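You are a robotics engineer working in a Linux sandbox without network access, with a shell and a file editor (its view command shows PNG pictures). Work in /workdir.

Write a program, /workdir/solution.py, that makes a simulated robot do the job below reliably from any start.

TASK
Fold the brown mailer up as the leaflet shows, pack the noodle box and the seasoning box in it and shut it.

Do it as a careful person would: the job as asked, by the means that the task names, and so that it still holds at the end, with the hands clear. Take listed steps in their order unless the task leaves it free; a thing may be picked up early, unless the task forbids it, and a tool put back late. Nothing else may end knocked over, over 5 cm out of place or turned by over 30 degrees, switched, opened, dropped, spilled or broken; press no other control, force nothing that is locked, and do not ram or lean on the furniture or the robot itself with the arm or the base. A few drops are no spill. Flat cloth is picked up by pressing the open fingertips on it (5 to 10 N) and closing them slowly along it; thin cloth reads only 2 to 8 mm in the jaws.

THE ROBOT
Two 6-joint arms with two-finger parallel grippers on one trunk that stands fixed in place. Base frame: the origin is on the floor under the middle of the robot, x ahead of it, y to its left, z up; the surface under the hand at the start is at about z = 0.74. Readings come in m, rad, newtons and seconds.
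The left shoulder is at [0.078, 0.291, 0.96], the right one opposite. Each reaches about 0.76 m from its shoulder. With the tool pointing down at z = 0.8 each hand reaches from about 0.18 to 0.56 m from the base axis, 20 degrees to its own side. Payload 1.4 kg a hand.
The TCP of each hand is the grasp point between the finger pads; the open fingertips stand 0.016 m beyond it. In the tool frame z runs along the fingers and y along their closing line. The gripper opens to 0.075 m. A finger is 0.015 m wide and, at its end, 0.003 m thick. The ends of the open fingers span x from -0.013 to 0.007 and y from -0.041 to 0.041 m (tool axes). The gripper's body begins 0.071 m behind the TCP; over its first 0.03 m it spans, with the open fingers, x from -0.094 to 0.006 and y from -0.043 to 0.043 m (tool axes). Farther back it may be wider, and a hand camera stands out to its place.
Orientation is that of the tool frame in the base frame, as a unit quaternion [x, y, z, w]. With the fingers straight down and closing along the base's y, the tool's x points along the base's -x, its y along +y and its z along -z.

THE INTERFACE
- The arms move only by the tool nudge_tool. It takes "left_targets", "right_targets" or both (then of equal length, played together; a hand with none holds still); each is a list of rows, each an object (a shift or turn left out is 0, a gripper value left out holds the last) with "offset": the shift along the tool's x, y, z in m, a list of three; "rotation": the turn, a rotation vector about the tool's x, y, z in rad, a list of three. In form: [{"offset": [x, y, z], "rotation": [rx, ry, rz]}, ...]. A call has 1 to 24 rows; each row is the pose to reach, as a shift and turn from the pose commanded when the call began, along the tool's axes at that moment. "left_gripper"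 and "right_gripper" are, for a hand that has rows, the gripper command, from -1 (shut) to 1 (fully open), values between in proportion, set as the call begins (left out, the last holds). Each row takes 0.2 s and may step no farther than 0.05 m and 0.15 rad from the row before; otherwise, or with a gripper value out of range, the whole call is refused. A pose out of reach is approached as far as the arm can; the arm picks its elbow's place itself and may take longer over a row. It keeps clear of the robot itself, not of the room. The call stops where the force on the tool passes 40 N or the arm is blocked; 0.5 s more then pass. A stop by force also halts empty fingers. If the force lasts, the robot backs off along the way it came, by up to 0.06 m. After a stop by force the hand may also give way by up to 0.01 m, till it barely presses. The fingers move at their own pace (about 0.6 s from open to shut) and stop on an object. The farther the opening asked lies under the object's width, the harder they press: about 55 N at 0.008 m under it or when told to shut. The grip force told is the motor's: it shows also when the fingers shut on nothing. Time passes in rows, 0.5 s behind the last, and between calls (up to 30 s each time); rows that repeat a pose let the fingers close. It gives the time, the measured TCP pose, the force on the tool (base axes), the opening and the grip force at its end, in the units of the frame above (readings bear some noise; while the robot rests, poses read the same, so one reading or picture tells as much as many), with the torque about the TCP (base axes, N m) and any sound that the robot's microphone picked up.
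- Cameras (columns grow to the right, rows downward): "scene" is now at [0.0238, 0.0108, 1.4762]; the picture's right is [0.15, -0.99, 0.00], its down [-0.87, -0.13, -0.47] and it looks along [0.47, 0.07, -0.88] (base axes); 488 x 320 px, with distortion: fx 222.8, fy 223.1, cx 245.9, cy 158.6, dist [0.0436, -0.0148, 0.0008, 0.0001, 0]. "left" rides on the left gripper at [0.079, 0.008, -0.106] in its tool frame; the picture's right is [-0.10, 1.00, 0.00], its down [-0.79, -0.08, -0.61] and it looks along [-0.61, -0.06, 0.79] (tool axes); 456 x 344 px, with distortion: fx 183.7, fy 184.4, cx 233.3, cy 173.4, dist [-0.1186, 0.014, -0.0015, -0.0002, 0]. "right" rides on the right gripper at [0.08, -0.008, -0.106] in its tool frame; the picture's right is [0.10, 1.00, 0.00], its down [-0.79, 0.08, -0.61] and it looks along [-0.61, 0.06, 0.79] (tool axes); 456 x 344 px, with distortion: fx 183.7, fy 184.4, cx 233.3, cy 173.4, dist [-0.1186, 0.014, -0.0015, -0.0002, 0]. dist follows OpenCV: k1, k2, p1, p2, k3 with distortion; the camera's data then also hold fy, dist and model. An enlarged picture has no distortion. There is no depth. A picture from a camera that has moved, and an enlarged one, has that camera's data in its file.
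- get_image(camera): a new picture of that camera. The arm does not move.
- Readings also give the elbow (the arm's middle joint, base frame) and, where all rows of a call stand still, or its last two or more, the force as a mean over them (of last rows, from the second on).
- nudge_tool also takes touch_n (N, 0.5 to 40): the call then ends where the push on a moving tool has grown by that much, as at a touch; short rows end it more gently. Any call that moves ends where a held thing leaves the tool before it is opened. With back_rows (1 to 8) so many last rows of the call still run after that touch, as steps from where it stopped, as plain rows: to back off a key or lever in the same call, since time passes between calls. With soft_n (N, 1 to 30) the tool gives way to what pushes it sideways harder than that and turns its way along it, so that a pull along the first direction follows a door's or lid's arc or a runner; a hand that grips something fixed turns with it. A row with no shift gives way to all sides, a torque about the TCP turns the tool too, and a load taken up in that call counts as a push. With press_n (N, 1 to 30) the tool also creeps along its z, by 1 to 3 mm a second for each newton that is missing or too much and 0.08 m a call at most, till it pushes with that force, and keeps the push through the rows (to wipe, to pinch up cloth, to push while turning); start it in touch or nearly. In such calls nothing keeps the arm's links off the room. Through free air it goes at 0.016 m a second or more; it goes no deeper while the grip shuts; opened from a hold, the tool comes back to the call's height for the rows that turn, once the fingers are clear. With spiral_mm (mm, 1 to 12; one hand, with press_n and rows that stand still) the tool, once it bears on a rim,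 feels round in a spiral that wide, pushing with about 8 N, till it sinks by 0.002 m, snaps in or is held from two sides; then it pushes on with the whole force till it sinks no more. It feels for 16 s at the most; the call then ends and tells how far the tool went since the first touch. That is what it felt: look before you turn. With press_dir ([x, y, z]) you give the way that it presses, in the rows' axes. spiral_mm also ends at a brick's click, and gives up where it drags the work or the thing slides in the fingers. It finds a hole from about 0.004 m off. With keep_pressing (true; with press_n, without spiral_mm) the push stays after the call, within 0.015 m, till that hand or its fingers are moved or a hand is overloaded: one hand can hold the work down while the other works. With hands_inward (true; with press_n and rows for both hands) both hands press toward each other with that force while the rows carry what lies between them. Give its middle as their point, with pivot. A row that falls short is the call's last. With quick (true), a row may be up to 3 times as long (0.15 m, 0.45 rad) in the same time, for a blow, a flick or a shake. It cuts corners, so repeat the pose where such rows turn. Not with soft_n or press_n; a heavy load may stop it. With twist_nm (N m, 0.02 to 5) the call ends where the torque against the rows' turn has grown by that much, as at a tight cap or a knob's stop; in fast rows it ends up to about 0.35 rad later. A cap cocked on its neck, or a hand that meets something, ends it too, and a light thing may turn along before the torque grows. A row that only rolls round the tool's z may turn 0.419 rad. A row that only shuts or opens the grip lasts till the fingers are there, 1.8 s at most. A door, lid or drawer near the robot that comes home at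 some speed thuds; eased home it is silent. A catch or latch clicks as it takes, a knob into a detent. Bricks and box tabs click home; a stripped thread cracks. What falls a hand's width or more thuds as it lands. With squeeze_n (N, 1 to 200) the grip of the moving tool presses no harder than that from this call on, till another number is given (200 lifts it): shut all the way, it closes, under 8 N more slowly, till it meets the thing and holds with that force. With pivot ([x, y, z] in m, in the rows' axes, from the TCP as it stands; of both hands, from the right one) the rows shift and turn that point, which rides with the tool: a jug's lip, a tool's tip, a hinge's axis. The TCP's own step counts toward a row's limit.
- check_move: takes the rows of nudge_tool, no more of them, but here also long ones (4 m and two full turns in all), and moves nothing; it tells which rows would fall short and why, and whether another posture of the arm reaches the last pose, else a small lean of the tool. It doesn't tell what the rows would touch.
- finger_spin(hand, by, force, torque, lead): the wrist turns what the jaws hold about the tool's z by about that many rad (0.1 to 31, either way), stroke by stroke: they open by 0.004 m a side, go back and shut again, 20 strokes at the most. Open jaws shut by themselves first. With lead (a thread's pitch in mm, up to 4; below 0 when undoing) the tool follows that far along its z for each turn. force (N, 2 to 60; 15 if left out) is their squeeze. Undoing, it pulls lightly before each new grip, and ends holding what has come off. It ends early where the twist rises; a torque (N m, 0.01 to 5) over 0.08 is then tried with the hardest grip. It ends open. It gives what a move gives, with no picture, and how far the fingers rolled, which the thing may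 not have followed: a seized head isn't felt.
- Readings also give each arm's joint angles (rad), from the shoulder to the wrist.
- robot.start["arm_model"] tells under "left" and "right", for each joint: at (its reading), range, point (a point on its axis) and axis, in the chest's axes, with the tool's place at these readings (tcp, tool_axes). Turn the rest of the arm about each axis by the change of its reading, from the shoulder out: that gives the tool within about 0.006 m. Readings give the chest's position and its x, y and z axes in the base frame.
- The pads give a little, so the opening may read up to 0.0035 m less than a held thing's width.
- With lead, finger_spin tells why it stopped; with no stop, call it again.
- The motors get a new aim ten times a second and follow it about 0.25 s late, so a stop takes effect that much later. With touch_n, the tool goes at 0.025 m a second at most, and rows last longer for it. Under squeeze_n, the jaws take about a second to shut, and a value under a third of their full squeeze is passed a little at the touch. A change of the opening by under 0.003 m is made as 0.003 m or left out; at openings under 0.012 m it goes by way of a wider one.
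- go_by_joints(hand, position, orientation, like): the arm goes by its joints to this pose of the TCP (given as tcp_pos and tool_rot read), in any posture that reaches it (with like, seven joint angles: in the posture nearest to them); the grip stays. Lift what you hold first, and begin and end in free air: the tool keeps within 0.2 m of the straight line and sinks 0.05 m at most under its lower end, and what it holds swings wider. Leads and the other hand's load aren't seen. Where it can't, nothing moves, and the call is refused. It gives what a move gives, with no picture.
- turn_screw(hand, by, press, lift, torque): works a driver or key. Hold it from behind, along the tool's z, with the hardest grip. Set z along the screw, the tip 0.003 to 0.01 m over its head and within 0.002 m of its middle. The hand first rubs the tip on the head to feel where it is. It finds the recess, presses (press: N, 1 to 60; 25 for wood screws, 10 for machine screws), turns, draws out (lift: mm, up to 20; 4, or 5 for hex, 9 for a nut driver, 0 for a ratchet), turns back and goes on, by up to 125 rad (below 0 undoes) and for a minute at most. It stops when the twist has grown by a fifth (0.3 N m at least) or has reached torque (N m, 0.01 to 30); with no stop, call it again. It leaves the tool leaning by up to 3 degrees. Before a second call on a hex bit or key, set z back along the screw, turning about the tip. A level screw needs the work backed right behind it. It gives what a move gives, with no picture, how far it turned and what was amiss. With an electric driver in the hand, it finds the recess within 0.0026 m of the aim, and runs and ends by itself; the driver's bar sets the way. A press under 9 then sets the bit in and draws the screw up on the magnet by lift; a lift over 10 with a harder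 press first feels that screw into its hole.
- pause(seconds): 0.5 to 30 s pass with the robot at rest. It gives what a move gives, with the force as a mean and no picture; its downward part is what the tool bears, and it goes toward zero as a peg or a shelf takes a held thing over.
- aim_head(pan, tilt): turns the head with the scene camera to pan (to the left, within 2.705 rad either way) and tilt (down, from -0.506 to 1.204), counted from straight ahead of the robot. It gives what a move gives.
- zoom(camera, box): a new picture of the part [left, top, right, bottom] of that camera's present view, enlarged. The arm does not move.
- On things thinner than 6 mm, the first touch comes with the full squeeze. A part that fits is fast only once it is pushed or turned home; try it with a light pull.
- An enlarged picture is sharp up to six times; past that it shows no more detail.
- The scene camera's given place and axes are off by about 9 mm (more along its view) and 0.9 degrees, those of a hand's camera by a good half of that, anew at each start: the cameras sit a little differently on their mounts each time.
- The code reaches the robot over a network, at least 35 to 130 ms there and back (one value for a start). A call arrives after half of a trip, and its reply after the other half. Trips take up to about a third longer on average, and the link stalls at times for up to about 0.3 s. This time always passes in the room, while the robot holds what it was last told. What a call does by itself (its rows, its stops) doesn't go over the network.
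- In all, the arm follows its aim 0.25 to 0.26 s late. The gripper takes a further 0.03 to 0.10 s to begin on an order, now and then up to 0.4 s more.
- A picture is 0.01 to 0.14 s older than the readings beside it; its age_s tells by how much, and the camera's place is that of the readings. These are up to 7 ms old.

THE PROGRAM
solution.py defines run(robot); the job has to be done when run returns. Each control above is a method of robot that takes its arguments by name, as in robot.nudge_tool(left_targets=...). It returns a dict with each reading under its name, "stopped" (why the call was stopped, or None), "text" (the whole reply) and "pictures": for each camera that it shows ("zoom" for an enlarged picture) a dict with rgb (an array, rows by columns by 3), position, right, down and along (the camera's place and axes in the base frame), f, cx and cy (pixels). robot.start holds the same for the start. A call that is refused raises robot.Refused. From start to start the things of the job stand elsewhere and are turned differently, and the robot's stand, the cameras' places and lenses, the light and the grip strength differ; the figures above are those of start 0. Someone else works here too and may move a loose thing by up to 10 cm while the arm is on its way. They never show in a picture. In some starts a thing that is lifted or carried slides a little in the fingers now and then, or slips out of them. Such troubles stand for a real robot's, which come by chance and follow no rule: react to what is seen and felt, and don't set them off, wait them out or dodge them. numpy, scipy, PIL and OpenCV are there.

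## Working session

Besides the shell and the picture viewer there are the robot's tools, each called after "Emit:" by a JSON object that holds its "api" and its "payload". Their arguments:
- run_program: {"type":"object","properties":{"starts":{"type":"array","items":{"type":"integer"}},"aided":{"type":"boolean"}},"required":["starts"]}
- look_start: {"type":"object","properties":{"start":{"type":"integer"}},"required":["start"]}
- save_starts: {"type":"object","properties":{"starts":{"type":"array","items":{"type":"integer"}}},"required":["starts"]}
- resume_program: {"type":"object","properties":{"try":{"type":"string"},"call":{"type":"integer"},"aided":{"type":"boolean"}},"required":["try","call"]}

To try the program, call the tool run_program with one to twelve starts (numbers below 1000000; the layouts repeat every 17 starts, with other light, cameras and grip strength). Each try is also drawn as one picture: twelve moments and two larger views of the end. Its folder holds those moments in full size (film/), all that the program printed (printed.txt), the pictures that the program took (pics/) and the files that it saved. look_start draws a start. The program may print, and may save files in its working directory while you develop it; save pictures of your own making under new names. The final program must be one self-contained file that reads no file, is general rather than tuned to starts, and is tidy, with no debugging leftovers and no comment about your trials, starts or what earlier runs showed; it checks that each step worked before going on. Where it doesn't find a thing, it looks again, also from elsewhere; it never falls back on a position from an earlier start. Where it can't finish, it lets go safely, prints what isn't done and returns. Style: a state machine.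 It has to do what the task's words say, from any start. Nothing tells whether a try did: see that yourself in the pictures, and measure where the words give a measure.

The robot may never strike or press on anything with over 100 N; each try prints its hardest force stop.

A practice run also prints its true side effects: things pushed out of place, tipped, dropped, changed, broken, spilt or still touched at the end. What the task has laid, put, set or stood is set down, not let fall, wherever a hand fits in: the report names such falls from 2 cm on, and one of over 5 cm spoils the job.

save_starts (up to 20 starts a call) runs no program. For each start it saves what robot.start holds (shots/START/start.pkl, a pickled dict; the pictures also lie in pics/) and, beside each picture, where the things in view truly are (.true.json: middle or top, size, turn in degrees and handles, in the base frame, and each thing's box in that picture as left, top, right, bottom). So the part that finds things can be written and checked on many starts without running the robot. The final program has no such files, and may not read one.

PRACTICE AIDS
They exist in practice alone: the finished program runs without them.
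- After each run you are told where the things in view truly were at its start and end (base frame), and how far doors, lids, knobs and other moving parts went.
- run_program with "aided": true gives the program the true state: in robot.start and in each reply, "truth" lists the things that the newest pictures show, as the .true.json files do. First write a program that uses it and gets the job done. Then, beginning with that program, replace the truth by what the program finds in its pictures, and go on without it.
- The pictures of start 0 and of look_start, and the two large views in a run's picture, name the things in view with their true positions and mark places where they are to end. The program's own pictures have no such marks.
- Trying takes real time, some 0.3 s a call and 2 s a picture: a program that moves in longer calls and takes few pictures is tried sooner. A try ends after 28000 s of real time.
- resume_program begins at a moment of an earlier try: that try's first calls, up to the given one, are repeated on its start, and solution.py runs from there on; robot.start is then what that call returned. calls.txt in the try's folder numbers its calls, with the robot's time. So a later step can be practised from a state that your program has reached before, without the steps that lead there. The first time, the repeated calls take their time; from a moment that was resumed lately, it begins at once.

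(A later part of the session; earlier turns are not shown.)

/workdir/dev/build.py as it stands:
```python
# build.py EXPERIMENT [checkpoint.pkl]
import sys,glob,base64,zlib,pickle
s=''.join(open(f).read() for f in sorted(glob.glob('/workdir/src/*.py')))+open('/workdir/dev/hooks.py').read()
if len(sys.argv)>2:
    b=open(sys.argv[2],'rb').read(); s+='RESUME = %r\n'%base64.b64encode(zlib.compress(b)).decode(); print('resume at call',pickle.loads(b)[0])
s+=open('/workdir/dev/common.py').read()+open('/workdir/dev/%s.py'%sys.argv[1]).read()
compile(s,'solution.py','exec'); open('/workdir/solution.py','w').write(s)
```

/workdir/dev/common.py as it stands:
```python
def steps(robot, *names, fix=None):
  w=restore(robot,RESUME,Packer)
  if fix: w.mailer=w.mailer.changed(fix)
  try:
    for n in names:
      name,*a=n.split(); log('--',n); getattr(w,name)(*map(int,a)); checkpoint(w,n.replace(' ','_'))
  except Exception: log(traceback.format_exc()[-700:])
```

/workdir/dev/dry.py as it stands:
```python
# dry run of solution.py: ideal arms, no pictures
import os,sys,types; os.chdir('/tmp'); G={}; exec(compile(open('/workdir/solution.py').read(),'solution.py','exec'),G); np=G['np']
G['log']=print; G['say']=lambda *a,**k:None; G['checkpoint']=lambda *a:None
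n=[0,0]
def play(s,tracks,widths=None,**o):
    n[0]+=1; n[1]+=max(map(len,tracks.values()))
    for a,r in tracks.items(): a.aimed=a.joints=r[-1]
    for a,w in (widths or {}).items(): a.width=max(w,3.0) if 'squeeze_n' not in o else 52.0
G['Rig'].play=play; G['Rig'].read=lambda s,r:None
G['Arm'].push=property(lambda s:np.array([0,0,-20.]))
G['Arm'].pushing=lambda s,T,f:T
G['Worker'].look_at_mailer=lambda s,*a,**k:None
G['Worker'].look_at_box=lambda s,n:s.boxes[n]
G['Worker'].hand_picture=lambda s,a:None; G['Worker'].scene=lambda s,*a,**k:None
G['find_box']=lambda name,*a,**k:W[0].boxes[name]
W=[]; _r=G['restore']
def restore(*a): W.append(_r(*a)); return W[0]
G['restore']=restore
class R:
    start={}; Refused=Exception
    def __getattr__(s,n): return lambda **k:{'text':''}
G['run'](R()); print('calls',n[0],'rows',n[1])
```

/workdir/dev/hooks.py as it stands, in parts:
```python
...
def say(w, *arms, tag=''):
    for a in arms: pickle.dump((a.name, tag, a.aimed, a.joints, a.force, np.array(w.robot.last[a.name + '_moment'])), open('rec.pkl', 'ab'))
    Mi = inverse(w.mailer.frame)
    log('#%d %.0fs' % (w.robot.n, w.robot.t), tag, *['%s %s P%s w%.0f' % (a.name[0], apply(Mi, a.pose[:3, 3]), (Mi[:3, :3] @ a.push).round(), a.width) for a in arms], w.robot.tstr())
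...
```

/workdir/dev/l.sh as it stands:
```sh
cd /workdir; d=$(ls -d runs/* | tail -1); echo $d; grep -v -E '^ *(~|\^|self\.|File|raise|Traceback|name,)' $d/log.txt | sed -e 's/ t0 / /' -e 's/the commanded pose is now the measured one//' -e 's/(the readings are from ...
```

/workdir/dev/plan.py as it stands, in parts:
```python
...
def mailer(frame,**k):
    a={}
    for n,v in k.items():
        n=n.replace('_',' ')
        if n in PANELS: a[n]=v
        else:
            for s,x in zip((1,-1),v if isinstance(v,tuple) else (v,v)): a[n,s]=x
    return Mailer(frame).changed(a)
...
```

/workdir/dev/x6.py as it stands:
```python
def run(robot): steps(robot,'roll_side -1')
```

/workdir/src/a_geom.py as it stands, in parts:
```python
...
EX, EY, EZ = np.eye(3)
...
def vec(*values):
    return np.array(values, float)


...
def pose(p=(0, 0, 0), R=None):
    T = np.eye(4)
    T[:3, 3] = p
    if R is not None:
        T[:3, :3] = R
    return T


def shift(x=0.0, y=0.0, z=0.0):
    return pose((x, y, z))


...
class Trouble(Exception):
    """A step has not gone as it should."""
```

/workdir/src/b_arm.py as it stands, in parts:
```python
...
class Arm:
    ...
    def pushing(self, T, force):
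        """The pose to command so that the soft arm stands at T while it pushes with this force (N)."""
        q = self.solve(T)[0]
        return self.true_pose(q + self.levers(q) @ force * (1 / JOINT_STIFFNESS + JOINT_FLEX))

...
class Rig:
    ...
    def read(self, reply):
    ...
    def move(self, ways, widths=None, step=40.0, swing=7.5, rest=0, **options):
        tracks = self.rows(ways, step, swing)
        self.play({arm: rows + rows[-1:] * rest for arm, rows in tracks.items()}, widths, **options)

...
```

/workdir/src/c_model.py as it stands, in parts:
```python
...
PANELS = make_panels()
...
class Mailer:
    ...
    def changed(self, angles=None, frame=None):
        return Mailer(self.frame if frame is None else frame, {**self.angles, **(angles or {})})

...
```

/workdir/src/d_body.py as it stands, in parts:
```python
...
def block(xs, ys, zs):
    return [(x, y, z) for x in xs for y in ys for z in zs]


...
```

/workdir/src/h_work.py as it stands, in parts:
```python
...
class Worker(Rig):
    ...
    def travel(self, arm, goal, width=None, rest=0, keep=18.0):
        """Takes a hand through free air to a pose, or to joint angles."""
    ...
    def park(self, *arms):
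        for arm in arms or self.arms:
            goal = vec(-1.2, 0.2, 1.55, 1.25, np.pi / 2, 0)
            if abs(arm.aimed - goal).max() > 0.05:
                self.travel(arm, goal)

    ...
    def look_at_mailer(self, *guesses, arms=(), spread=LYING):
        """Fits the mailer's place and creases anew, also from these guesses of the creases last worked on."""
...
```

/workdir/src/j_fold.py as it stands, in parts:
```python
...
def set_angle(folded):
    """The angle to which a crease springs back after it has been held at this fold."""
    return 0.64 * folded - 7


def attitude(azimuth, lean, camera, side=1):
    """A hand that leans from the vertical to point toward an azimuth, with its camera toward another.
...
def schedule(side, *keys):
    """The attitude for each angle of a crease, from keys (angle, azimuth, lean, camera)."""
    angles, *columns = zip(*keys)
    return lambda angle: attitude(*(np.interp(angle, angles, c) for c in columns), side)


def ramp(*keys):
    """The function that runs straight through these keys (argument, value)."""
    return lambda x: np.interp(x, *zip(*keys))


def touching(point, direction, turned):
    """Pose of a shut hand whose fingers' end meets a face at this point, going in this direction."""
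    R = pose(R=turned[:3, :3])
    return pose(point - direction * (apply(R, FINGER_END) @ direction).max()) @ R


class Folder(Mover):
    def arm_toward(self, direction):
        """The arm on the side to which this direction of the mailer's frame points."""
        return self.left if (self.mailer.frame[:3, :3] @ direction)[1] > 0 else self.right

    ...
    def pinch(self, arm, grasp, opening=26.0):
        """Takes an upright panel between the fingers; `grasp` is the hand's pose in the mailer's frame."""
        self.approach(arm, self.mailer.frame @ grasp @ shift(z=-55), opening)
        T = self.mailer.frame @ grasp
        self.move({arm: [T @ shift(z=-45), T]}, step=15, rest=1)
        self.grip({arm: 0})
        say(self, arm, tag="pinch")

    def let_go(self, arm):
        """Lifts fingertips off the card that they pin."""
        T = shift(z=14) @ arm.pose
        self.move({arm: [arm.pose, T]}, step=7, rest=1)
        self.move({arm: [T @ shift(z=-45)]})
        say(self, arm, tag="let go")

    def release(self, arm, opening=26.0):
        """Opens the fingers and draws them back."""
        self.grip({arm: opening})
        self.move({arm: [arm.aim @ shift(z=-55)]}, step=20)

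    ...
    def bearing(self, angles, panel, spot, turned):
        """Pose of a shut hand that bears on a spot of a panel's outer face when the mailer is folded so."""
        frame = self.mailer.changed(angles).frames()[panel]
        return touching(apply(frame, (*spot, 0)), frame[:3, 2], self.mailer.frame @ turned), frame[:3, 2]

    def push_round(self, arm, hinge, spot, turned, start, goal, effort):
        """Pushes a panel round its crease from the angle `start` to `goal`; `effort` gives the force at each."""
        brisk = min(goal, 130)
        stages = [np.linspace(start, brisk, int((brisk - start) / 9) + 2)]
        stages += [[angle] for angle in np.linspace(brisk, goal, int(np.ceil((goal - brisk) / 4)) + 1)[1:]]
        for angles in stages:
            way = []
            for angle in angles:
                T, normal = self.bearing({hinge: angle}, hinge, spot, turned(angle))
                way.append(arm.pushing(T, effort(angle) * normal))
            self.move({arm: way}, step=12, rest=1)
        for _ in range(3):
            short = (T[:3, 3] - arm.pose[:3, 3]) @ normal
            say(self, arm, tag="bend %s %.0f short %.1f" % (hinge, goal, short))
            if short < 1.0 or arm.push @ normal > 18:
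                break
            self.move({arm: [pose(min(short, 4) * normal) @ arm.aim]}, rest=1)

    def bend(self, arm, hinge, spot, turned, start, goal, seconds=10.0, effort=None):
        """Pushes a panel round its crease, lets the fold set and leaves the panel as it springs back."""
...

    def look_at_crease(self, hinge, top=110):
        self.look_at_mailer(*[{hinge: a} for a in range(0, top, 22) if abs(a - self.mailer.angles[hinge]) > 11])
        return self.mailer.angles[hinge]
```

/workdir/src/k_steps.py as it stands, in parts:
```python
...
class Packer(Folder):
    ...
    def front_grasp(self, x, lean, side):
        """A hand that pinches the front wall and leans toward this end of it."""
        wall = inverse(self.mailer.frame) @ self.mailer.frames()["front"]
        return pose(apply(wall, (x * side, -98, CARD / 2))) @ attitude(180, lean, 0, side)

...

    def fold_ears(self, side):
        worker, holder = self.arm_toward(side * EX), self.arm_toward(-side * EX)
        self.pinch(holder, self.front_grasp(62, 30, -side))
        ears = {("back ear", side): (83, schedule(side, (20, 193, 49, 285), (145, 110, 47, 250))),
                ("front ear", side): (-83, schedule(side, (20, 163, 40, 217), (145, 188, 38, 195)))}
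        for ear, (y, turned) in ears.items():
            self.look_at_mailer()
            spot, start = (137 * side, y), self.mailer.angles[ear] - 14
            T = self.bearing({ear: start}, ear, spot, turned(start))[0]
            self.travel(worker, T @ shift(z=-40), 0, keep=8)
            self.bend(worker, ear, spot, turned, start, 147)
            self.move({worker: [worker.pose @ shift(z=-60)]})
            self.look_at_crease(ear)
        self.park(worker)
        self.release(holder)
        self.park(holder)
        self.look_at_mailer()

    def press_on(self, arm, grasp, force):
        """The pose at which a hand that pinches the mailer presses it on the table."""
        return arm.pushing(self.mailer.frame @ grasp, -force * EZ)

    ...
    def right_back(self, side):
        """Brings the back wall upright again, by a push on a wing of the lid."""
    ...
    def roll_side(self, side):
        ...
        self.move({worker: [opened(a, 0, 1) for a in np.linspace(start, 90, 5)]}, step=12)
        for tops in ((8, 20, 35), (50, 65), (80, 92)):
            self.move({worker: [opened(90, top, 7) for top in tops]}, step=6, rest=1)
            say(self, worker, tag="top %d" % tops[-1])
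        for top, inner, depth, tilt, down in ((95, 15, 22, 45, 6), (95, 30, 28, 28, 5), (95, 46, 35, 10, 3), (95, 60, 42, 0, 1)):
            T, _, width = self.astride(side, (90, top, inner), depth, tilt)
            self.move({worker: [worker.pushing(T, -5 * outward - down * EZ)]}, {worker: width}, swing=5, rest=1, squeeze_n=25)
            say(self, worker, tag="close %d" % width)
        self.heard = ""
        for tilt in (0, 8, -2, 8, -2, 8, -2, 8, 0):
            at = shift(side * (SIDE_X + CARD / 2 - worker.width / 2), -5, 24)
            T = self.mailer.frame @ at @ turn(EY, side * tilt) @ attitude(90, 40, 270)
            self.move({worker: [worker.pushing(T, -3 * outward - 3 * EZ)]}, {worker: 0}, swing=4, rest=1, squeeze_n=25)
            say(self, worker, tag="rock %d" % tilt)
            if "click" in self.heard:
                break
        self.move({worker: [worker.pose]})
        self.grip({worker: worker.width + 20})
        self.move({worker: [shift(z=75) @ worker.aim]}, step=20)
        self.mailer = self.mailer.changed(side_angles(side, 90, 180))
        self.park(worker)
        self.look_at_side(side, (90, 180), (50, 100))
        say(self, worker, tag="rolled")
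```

```bash
cd /workdir && bash dev/l.sh 'T\|Lid\|Lw\|Rbe\|Rfe' | tail -n +5
```

```text
#293 689s top 92 l [-88.2 -12.5 45.7] P[5 1 -6] w44 M[376, -12, 741] y-85.0 B=88 F=90 Lbe=90 Lfe=90 Li=10 Lo=90 Lt=92
#294 690s close 41 l [-85.3 -12.5 42.7] P[5 1 -7] w42 M[376, -12, 741] y-85.0 B=88 F=90 Lbe=90 Lfe=90 Li=13 Lo=90 Lt=100
 !! #295 stopped in row 3 (left hand): the held thing left the tool; 
#296 693s close 37 l [-83.8 -12.8 37.9] P[7 4 -11] w36 M[376, -12, 742] y-85.0 B=88 F=90 Lbe=90 Lfe=90 Li=30 Lo=90 Lt=100
#297 695s close 33 l [-83 -13.8 34.4] P[3 1 -0] w34 M[376, -12, 742] y-85.0 B=88 F=90 Lbe=90 Lfe=90 Li=39 Lo=90 Lt=99
 !! #298 stopped in row 3 (left hand): the held thing left the tool; 
#299 697s close 29 l [-86 -11 27.7] P[6 4 -5] w29 M[376, -12, 741] y-85.0 B=88 F=90 Lbe=90 Lfe=90 Li=53 Lo=90 Lt=99
#300 698s rock 0 l [-89.2 -8.9 26.6] P[6 8 -15] w23 M[377, -12, 741] y-85.0 B=88 F=90 Lbe=90 Lfe=90 Li=61 Lo=90 Lt=98
#301 700s rock 8 l [-91.5 -7.2 25.5] P[9 12 -24] w21 M[377, -12, 741] y-85.0 B=88 F=90 Lbe=90 Lfe=90 Li=67 Lo=89 Lt=95
#302 702s rock -2 l [-88.6 -8.3 24.6] P[3 2 -4] w22 M[377, -12, 741] y-85.0 B=88 F=90 Lbe=90 Lfe=90 Li=73 Lo=90 Lt=89
#303 704s rock 8 l [-94 -6.5 24.6] P[8 8 -18] w15 M[377, -12, 741] y-85.0 B=88 F=90 Lbe=90 Lfe=90 Li=95 Lo=89 Lt=76
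#304 706s rock -2 l [-95.6 -7.7 23.7] P[4 1 -3] w9 M[377, -12, 741] y-85.0 B=88 F=90 Lbe=90 Lfe=90 Li=110 Lo=90 Lt=70
#305 708s rock 8 l [-95.6 -5.5 24 ] P[7 10 -20] w11 M[377, -12, 742] y-85.0 B=88 F=90 Lbe=90 Lfe=90 Li=110 Lo=90 Lt=68
#306 709s rock -2 l [-94.8 -7.7 23.1] P[3 2 -4] w9 M[377, -12, 742] y-85.0 B=88 F=90 Lbe=90 Lfe=90 Li=105 Lo=90 Lt=76
#307 711s rock 8 l [-96.1 -5.2 23.7] P[6 7 -16] w11 M[377, -11, 742] y-85.0 t1 B=88 F=90 Lbe=90 Lfe=90 Li=106 Lo=90 Lt=73
#308 713s rock 0 l [-95.2 -7.2 22.5] P[3 1 -3] w9 M[377, -11, 742] y-85.0 B=88 F=90 Lbe=90 Lfe=90 Li=101 Lo=90 Lt=79
 look#313 0.91 n228 off[3 1] -0.1 Lbe=86/90 Lo=89/90 Lt=89/80 Li=90/100
#313 722s rolled l [-626.1 -151.1 226.2] P[1 0 3] w29 M[377, -11, 742] y-85.0 B=88 F=90 Lfe=90 Li=100 Lo=90 Lt=80
== checkpoint roll_side_-1 call 313 t 722 M[377, -11, 742] y-85.0 B=88 F=90 Lfe=90 Li=100 Lo=90 Lt=80
```

```bash
cd /workdir && cat >> src/k_steps.py <<'E'

    def seat_side(self, side):
        """Presses on the rolled wall's top, so that its tabs go home."""
        worker = self.arm_toward(side * EX)
        T = self.mailer.frame @ touching(vec(92 * side, 0, 67), -EZ, attitude(90, 30, 0, side))
        self.travel(worker, shift(z=25) @ T, 0, keep=10)
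        self.move({worker: [shift(z=6) @ T, T]}, step=8, rest=1)
        for force in (8, 16, 24, 30):
            self.move({worker: [worker.pushing(shift(z=-1) @ T, -force * EZ)]}, rest=2)
            say(self, worker, tag="seat %d %s" % (force, worker.force))
        self.let_go(worker)
E
echo "def run(robot): steps(robot,'seat_side -1')" > dev/x6.py; python3 dev/build.py x6 runs/048_start0/ck_roll_side_-1.pkl && python3 dev/dry.py | tail -2
```

```text
resume at call 313
-- seat_side -1
calls 8 rows 54
```

Emit:
{"api": "resume_program", "payload": {"try": "048_start0", "call": 313, "aided": true}}

```text
start 0: the program ran to its end; ended at 747 s after 9 calls; force stops 0; side effects: kit box front is still touched; picture: runs/049_start0/film.png
truly, at the start (base frame, m): brown mailer middle [0.408, -0.043, 0.741], turned -27.0 degrees; noodle box middle [0.5, 0.472, 0.751], turned 47.0 degrees; brown mailer inside top [0.41, -0.039, 0.743], turned -27.0 degrees; seasoning box middle [0.326, -0.277, 0.749], turned 115.0 degrees; brown mailer front wall middle [0.367, -0.123, 0.741], turned to 0.0 degrees (shut 90.0, open 0.0); brown mailer left front ear middle [0.26, -0.066, 0.741], turned to -0.0 degrees (shut 90.0, open 0.0); brown mailer left outer wall middle [0.293, 0.017, 0.741], turned to -0.0 degrees (shut 90.0, open 0.0); brown mailer left back ear middle [0.342, 0.092, 0.741], turned to 0.0 degrees (shut 90.0, open 0.0); brown mailer left lid wing middle [0.393, 0.168, 0.741], turned to 0.0 degrees (shut 90.0, open 0.0); brown mailer left wall top middle [0.262, 0.033, 0.741], turned to -0.0 degrees (shut 90.0, open 0.0); brown mailer left inner wall middle [0.231, 0.049, 0.741], turned to -0.0 degrees (shut 90.0, open 0.0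); brown mailer right front ear middle [0.475, -0.178, 0.741], turned to -0.0 degrees (shut 90.0, open 0.0); brown mailer back wall middle [0.45, 0.038, 0.741], turned to -0.0 degrees (shut 90.0, open 0.0); brown mailer right outer wall middle [0.524, -0.103, 0.741], turned to -0.0 degrees (shut 90.0, open 0.0); brown mailer lid middle [0.491, 0.117, 0.741], turned to -0.0 degrees (shut 90.0, open 0.0); brown mailer right wall top middle [0.554, -0.119, 0.741], turned to 0.0 degrees (shut 90.0, open 0.0)
truly, at the end (base frame, m): brown mailer middle [0.377, -0.01, 0.742], turned -85.0 degrees; noodle box middle [0.464, 0.47, 0.751], turned 1.0 degrees; brown mailer inside top [0.381, -0.01, 0.743], turned -85.0 degrees; seasoning box middle [0.32, -0.453, 0.749], turned 180.0 degrees; brown mailer front wall middle [0.319, -0.015, 0.773], turned to 90.1 degrees (shut 90.0, open 0.0); brown mailer right front ear middle [0.353, -0.109, 0.772], turned to 86.0 degrees (shut 90.0, open 0.0); brown mailer left wall top middle [0.369, 0.085, 0.804], turned to 91.1 degrees (shut 90.0, open 0.0); brown mailer left lid wing middle [0.43, 0.105, 0.863], turned to 1.2 degrees (shut 90.0, open 0.0); brown mailer left inner wall middle [0.369, 0.081, 0.773], turned to 88.2 degrees (shut 90.0, open 0.0); brown mailer left outer wall middle [0.369, 0.088, 0.773], turned to 89.6 degrees (shut 90.0, open 0.0); brown mailer left back ear middle [0.402, 0.088, 0.773], turned to 89.5 degrees (shut 90.0, open 0.0); brown mailer right outer wall middle [0.389, -0.14, 0.742], turned to 0.7 degrees (shut 90.0, open 0.0); brown mailer right back ear middle [0.424, -0.115, 0.772], turned to 59.1 degrees (shut 90.0, open 0.0); brown mailer back wall middle [0.437, -0.005, 0.773], turned to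 88.0 degrees (shut 90.0, open 0.0); brown mailer lid middle [0.44, -0.004, 0.862], turned to 0.1 degrees (shut 90.0, open 0.0); brown mailer right wall top middle [0.392, -0.174, 0.742], turned to 0.0 degrees (shut 90.0, open 0.0)
truly, parts that move: brown mailer front wall turns from 90 (shut) to 0 (open) degrees: 0 at the start, 0 to 90.4 on the way, 90.1 at the end; brown mailer left front ear turns from 90 (shut) to 0 (open) degrees: -0 at the start, -0 to 90.4 on the way, 89.5 at the end; brown mailer left outer wall turns from 90 (shut) to 0 (open) degrees: -0 at the start, -0 to 90.4 on the way, 89.6 at the end; brown mailer left back ear turns from 90 (shut) to 0 (open) degrees: 0 at the start, 0 to 90.1 on the way, 89.5 at the end; brown mailer left lid wing turns from 90 (shut) to 0 (open) degrees: 0 at the start, 0 to 1.3 on the way, 1.2 at the end; brown mailer left wall top turns from 90 (shut) to 0 (open) degrees: -0 at the start, -0 to 99.5 on the way, 91.1 at the end; brown mailer left inner wall turns from 90 (shut) to 0 (open) degrees: -0 at the start, -0 to 110.4 on the way, 88.2 at the end; brown mailer right front ear turns from 90 (shut) to 0 (open) degrees: -0 at the start, -0 to 86.1 on the way, 86 at the end
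```

```bash
cd /workdir && bash dev/l.sh 'T\|Lid\|Lw\|Rbe\|Rfe'
```

```text
runs/049_start0
-- seat_side -1
 !! #317 heard: click, click
#317 739s seat 8 [0 -0.2 8.2] l [-90.4 -3.1 65.3] P[-1 2 -9] w0 M[377, -10, 741] y-85.0 B=88 F=90 Lbe=90 Lfe=90 Li=98 Lo=90 Lt=81
#318 740s seat 16 [0.9 -0.1 14.8] l [-90.7 -2 64.7] P[-1 1 -18] w0 M[377, -10, 741] y-85.0 B=88 F=90 Lbe=90 Lfe=90 Li=92 Lo=90 Lt=87
#319 742s seat 24 [0 -1.9 20.3] l [-93.9 -2 64.2] P[-1 -0 -25] w0 M[377, -10, 741] y-85.0 B=88 F=90 Lbe=90 Lfe=90 Li=90 Lo=90 Lt=91
#320 743s seat 30 [1.2 -1.8 25.6] l [-95.6 -2.4 61.5] P[-1 -2 -31] w0 M[377, -10, 741] y-85.0 B=88 F=90 Lbe=90 Lfe=90 Li=88 Lo=90 Lt=92
#322 747s let go l [-87.7 -26.3 112.3] P[-3 1 -1] w0 M[377, -10, 742] y-85.0 B=88 F=90 Lbe=90 Lfe=90 Li=88 Lo=90 Lt=91
== checkpoint seat_side_-1 call 322 t 747 M[377, -10, 742] y-85.0 B=88 F=90 Lbe=90 Lfe=90 Li=88 Lo=90 Lt=91
```

```bash
cd /workdir
python3 - <<'E'
p='src/j_fold.py'; s=open(p).read()
old=s[s.index("    def push_round(self"):s.index("    def look_at_crease")]
new='''    def bend(self, arm, hinge, spot, turned, start, goal, seconds=10.0, effort=None, give=None):
        """Pushes a panel round its crease, lets the fold set and leaves the panel as it springs back.

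        At each angle, `turned` gives the hand's attitude, `effort` its force and `give` how the parent panel yields.
        """
        effort = effort or ramp((start, 0), (start + 30, 2))

        def at(angle):
            angles = {hinge: angle, **({PANELS[hinge].parent: give(angle)} if give else {})}
            return self.bearing(angles, hinge, spot, turned(angle))

        brisk = min(goal, 130)
        stages = [np.linspace(start, brisk, int((brisk - start) / 9) + 2)]
        stages += [[angle] for angle in np.linspace(brisk, goal, int(np.ceil((goal - brisk) / 4)) + 1)[1:]]
        for angles in stages:
            self.move({arm: [arm.pushing(at(a)[0], effort(a) * at(a)[1]) for a in angles]}, step=12, rest=1)
        T, normal = at(goal)
        for _ in range(3):
            short = (T[:3, 3] - arm.pose[:3, 3]) @ normal
            say(self, arm, tag="bend %s %.0f short %.1f" % (hinge, goal, short))
            if short < 1.0 or arm.push @ normal > 18:
                break
            self.move({arm: [pose(min(short, 4) * normal) @ arm.aim]}, rest=1)
        self.read(self.robot.pause(seconds=seconds))
        say(self, arm, tag="held")
        self.move({arm: [at(a)[0] for a in np.linspace(goal, set_angle(goal) - 16, 7)]}, step=15)
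        self.mailer = self.mailer.changed({hinge: set_angle(goal)})
        if hinge in ("front", "back"):
            self.mailer = self.mailer.changed({(hinge + " ear", side): -16 for side in (1, -1)})

'''
s=s.replace(old,new); open(p,'w').write(s)
p='src/k_steps.py'; s=open(p).read()
old=s[s.index("    def fold_ears(self, side):"):s.index("    def press_on(")]
new='''    def hold_front(self, side, force):
        """The hand that does not work on this side pinches the front wall and presses the mailer on the table."""
        holder, grasp = self.arm_toward(-side * EX), self.front_grasp(26, 47, -side)
        self.pinch(holder, grasp)
        self.move({holder: [self.press_on(holder, grasp, force)]}, step=4, rest=1)
        return holder

    def fold_in(self, arm, hinge, spot, turned, least, give=None):
        """Folds an ear or a wing over, further each time, until it stays at the angle `least`."""
        goal = 147
        for _ in range(3):
            if self.mailer.angles[hinge] >= least:
                return
            start = self.mailer.angles[hinge] - 14
            T = self.bearing({hinge: start}, hinge, spot, turned(start))[0]
            self.travel(arm, T @ shift(z=-40), 0, keep=8)
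            self.bend(arm, hinge, spot, turned, start, goal, give=give)
            self.move({arm: [arm.pose @ shift(z=-60)]})
            goal = min(goal + (87 - self.look_at_crease(hinge)) / 1.5, 162)
        if self.mailer.angles[hinge] < least:
            raise Trouble("the %s springs back" % hinge[0])

    def fold_ears(self, side):
        worker, holder = self.arm_toward(side * EX), self.hold_front(side, 14)
        back = self.mailer.angles["back"]
        locked = self.mailer.angles["inner", -side] > 70
        self.fold_in(worker, ("back ear", side), (134 * side, 83), schedule(side, (20, 193, 49, 285), (145, 110, 47, 250)),
                     81, ramp((100, back), (147, back if locked else min(back, 76))))
        self.fold_in(worker, ("front ear", side), (137 * side, -83), schedule(side, (20, 163, 40, 217), (145, 188, 38, 195)), 81)
        if self.mailer.angles["back"] < 85:
            self.right_back(side)
        self.park(worker)
        self.unhold(side)

    def unhold(self, side):
        holder = self.arm_toward(-side * EX)
        self.move({holder: [holder.pose]})
        self.release(holder)
        self.park(holder)
        self.look_at_mailer()

'''
s=s.replace(old,new)
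s=s.replace("for force in (8, 16, 24, 30):","for force in (10, 22):")
s=s.replace('''        self.heard = ""
        for tilt in (0, 8, -2, 8, -2, 8, -2, 8, 0):''','''        home = 0
        for tilt in (0,) + (8, -2) * 7:''')
s=s.replace('''            if "click" in self.heard:
                break
''','''            home += worker.width < 10.3
            if home == 2:
                break
''')
open(p,'w').write(s)
E
echo "def run(robot): steps(robot,'park','unhold -1','fold_ears 1','raise_side 1','roll_side 1','seat_side 1','park','unhold 1')" > dev/x6.py; sed -i "s/'park','unhold -1'/'unhold -1'/; s/'park','unhold 1'/'unhold 1','park','look_at_mailer'/; s/'unhold -1'/'unhold -1','park'/" dev/x6.py; cat dev/x6.py; python3 dev/build.py x6 runs/049_start0/ck_seat_side_-1.pkl && python3 dev/dry.py | tail -4
```

```text
def run(robot): steps(robot,'unhold -1','park','fold_ears 1','raise_side 1','roll_side 1','seat_side 1','unhold 1','park','look_at_mailer')
resume at call 322
-- unhold 1
-- park
-- look_at_mailer
calls 76 rows 511
```

```bash
cd /workdir && ls && ls runs | tail -5 && wc -l src/*.py dev/*.py && cat dev/x6.py
```

```text
dev
log.txt
pics
runs
shots
solution.py
src
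start0
045_start0
046_start0
047_start0
048_start0
049_start0
   114 src/a_geom.py
   224 src/b_arm.py
   133 src/c_model.py
   151 src/d_body.py
   162 src/e_vision.py
    61 src/f_calib.py
   120 src/g_survey.py
   175 src/h_work.py
   167 src/i_place.py
   158 src/j_fold.py
   248 src/k_steps.py
     7 dev/build.py
    20 dev/cal.py
     7 dev/common.py
    22 dev/dry.py
    17 dev/e1.py
    28 dev/e2.py
    19 dev/e3.py
    17 dev/e4.py
    27 dev/ex.py
    52 dev/fit0.py
    34 dev/fit1.py
    64 dev/hooks.py
    24 dev/kin.py
    55 dev/lib0.py
    18 dev/lk.py
    30 dev/load.py
    27 dev/mock.py
    11 dev/mont.py
    48 dev/plan.py
    15 dev/x1.py
    17 dev/x2.py
    31 dev/x3.py
     1 dev/x4.py
    17 dev/x5.py
     1 dev/x6.py
    14 dev/x7.py
  2336 total
def run(robot): steps(robot,'unhold -1','park','fold_ears 1','raise_side 1','roll_side 1','seat_side 1','unhold 1','park','look_at_mailer')
```

Emit:
{"api": "resume_program", "payload": {"try": "049_start0", "call": 322, "aided": true}}

```text
start 0: the program ran to its end; ended at 856 s after 46 calls; force stops 0; side effects: kit box front is still touched; picture: runs/050_start0/film.png
truly, at the start (base frame, m): brown mailer middle [0.408, -0.043, 0.741], turned -27.0 degrees; noodle box middle [0.5, 0.472, 0.751], turned 47.0 degrees; brown mailer inside top [0.41, -0.039, 0.743], turned -27.0 degrees; seasoning box middle [0.326, -0.277, 0.749], turned 115.0 degrees; brown mailer front wall middle [0.367, -0.123, 0.741], turned to 0.0 degrees (shut 90.0, open 0.0); brown mailer left front ear middle [0.26, -0.066, 0.741], turned to -0.0 degrees (shut 90.0, open 0.0); brown mailer left outer wall middle [0.293, 0.017, 0.741], turned to -0.0 degrees (shut 90.0, open 0.0);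 brown mailer left back ear middle [0.342, 0.092, 0.741], turned to 0.0 degrees (shut 90.0, open 0.0); brown mailer left lid wing middle [0.393, 0.168, 0.741], turned to 0.0 degrees (shut 90.0, open 0.0); brown mailer left wall top middle [0.262, 0.033, 0.741], turned to -0.0 degrees (shut 90.0, open 0.0); brown mailer left inner wall middle [0.231, 0.049, 0.741], turned to -0.0 degrees (shut 90.0, open 0.0); brown mailer right front ear middle [0.475, -0.178, 0.741], turned to -0.0 degrees (shut 90.0, open 0.0); brown mailer back wall middle [0.45, 0.038, 0.741], turned to -0.0 degrees (shut 90.0, open 0.0); brown mailer right outer wall middle [0.524, -0.103, 0.741], turned to -0.0 degrees (shut 90.0, open 0.0); brown mailer lid middle [0.491, 0.117, 0.741], turned to -0.0 degrees (shut 90.0, open 0.0); brown mailer right wall top middle [0.554, -0.119, 0.741], turned to 0.0 degrees (shut 90.0, open 0.0)
truly, at the end (base frame, m): brown mailer middle [0.378, -0.009, 0.742], turned -84.0 degrees; noodle box middle [0.464, 0.47, 0.751], turned 1.0 degrees; brown mailer inside top [0.382, -0.009, 0.743], turned -84.0 degrees; seasoning box middle [0.32, -0.453, 0.749], turned 180.0 degrees; brown mailer front wall middle [0.319, -0.015, 0.773], turned to 90.2 degrees (shut 90.0, open 0.0); brown mailer left inner wall middle [0.368, 0.082, 0.773], turned to 88.3 degrees (shut 90.0, open 0.0); brown mailer left wall top middle [0.368, 0.086, 0.804], turned to 91.0 degrees (shut 90.0, open 0.0); brown mailer left outer wall middle [0.368, 0.089, 0.773], turned to 89.6 degrees (shut 90.0, open 0.0); brown mailer back wall middle [0.437, -0.003, 0.773], turned to 88.3 degrees (shut 90.0, open 0.0); brown mailer right front ear middle [0.355, -0.109, 0.772], turned to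 86.2 degrees (shut 90.0, open 0.0); brown mailer lid middle [0.44, -0.003, 0.862], turned to 0.1 degrees (shut 90.0, open 0.0); brown mailer right back ear middle [0.421, -0.102, 0.772], turned to 85.8 degrees (shut 90.0, open 0.0); brown mailer right outer wall middle [0.391, -0.139, 0.742], turned to 0.0 degrees (shut 90.0, open 0.0); brown mailer tuck flap middle [0.432, -0.004, 0.945], turned to 22.1 degrees (shut 90.0, open 0.0); brown mailer right lid wing middle [0.451, -0.113, 0.863], turned to 0.1 degrees (shut 90.0, open 0.0); brown mailer right wall top middle [0.394, -0.171, 0.745], turned to 63.3 degrees (shut 90.0, open 0.0)
truly, parts that move: brown mailer front wall turns from 90 (shut) to 0 (open) degrees: 0 at the start, 0 to 90.4 on the way, 90.2 at the end; brown mailer left front ear turns from 90 (shut) to 0 (open) degrees: -0 at the start, -0 to -0 on the way, -0 at the end; brown mailer left outer wall turns from 90 (shut) to 0 (open) degrees: -0 at the start, -0 to 89.6 on the way, 89.6 at the end; brown mailer left back ear turns from 90 (shut) to 0 (open) degrees: 0 at the start, 0 to 89.5 on the way, 89.5 at the end; brown mailer left lid wing turns from 90 (shut) to 0 (open) degrees: 0 at the start, 0 to 1.2 on the way, 1.1 at the end; brown mailer left wall top turns from 90 (shut) to 0 (open) degrees: -0 at the start, -0 to 92.2 on the way, 91 at the end; brown mailer left inner wall turns from 90 (shut) to 0 (open) degrees: -0 at the start, -0 to 99.5 on the way, 88.3 at the end; brown mailer right front ear turns from 90 (shut) to 0 (open) degrees: -0 at the start, -0 to 103.8 on the way, 86.2 at the end
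```

```bash
cd /workdir && bash dev/l.sh 'T\|Lid\|Lw' | tail -60; tail -20 runs/050_start0/printed.txt
```

```text
runs/050_start0
-- unhold -1
 look#327 0.94 n240 off[3 1] 0.3 Lbe=86/90 Lt=89/91
== checkpoint unhold_-1 call 327 t 757 M[377, -9, 741] y-85.0 B=88 F=90 Lbe=90 Li=88 Lo=90 Lt=91 Rbe=59 Rfe=86
-- park
== checkpoint park call 328 t 762 M[377, -9, 741] y-85.0 
-- fold_ears 1
 look#330 0.93 n238 off[3 1] 0.3 Lbe=86/90 Lt=89/91
#332 773s pinch l [-24.1 -58.4 41.7] P[1 0 -2] w3 M[377, -9, 742] y-85.0 B=88 F=90 Lbe=90 Li=88 Lo=90 Lt=91 Rbe=59 Rfe=86
#340 788s bend ('back ear', 1) 147 short -1.2 r [64.6 34.6 26.4] P[1 -1 3] w0 M[377, -9, 742] y-85.0 B=88 F=90 Lbe=90 Li=88 Lo=90 Lt=91 Rbe=143 Rfe=86
#341 799s held r [64.5 35 26.8] P[0 -0 3] w0 M[377, -9, 742] y-85.0 B=88 F=90 Lbe=90 Li=88 Lo=90 Lt=91 Rbe=144 Rfe=86
 look#344 0.91 n192 off[3 0] 0.4 Rfe=86/75 Rbe=87/86 Lbe=86/90 Lt=89/91
 look#350 0.90 n300 off[3 1] 0.4 Rfe=85/75 Lbe=86/90 Lt=88/91
== checkpoint fold_ears_1 call 350 t 815 M[379, -11, 741] y-85.0 
-- raise_side 1
 look#352 0.93 n239 off[2 1] 0.4 Rfe=82/75 Lbe=86/90 Lt=88/91
#354 825s pinch l [-23.7 -61.1 41.1] P[-3 0 1] w3 M[378, -11, 742] y-84.0 B=88 F=90 Lbe=90 Li=88 Lo=90 Lt=91 Rbe=86 Rfe=75
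#356 830s tilted l [-30 -59.2 48.2] P[-3 -0 2] w3 M[378, -11, 751] y-85.0 t6 B=88 F=90 Lbe=90 Li=88 Lo=90 Lt=91 Rfe=75
#358 832s beside 12.0 r [243.4 -38.9 11.3] P[-2 2 1] w0 M[378, -11, 751] y-85.0 t6 B=88 F=90 Lbe=90 Li=88 Lo=90 Lt=91 Rfe=75
#359 834s under r [214.1 -40.6 5.5] P[-3 2 -0] w0 M[378, -11, 751] y-85.0 t6 B=88 F=90 Lbe=90 Li=88 Lo=90 Lt=91 Rfe=75
#360 837s level r [215 -35.6 15 ] P[-1 -0 3] w0 l [-25.2 -59.6 41.3] P[6 0 -23] w3 M[378, -8, 742] y-84.0 B=88 F=90 Lbe=90 Li=88 Lo=90 Lt=91 Rbe=86 Rfe=75 Ri=4 Ro=8 Rt=4
#361 840s raised r [130.8 -40.9 45.4] P[-6 2 -1] w0 M[378, -9, 741] y-84.0 B=88 F=90 Lbe=90 Li=88 Lo=90 Lt=91 Rbe=86 Rfe=76 Ri=11 Ro=6 Rt=110
#362 842s bend ('outer', 1) 96 short 2.0 r [98 -39 48.5] P[-4 2 1] w0 M[378, -9, 741] y-84.0 B=88 F=90 Lbe=90 Li=88 Lo=90 Lt=91 Rbe=86 Rfe=84 Ri=8 Ro=7 Rt=133
#363 842s bend ('outer', 1) 96 short -1.3 r [94.6 -39.2 49.3] P[-1 1 1] w0 M[378, -9, 741] y-84.0 B=88 F=90 Lbe=90 Li=88 Lo=90 Lt=91 Rbe=86 Rfe=86 Ri=6 Rt=125
#364 849s held r [94.4 -39.1 49.6] P[-1 1 2] w0 M[378, -9, 741] y-84.0 B=88 F=90 Lbe=90 Li=88 Lo=90 Lt=91 Rbe=86 Rfe=87 Ri=6 Rt=123
 look#368 0.92 n206 off[2 1] -0.5 Ro=5/0 Rt=31/63 Ri=30/-1 Lbe=86/90 Lt=88/91
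<run_path>.Trouble: the side wall does not come up
```

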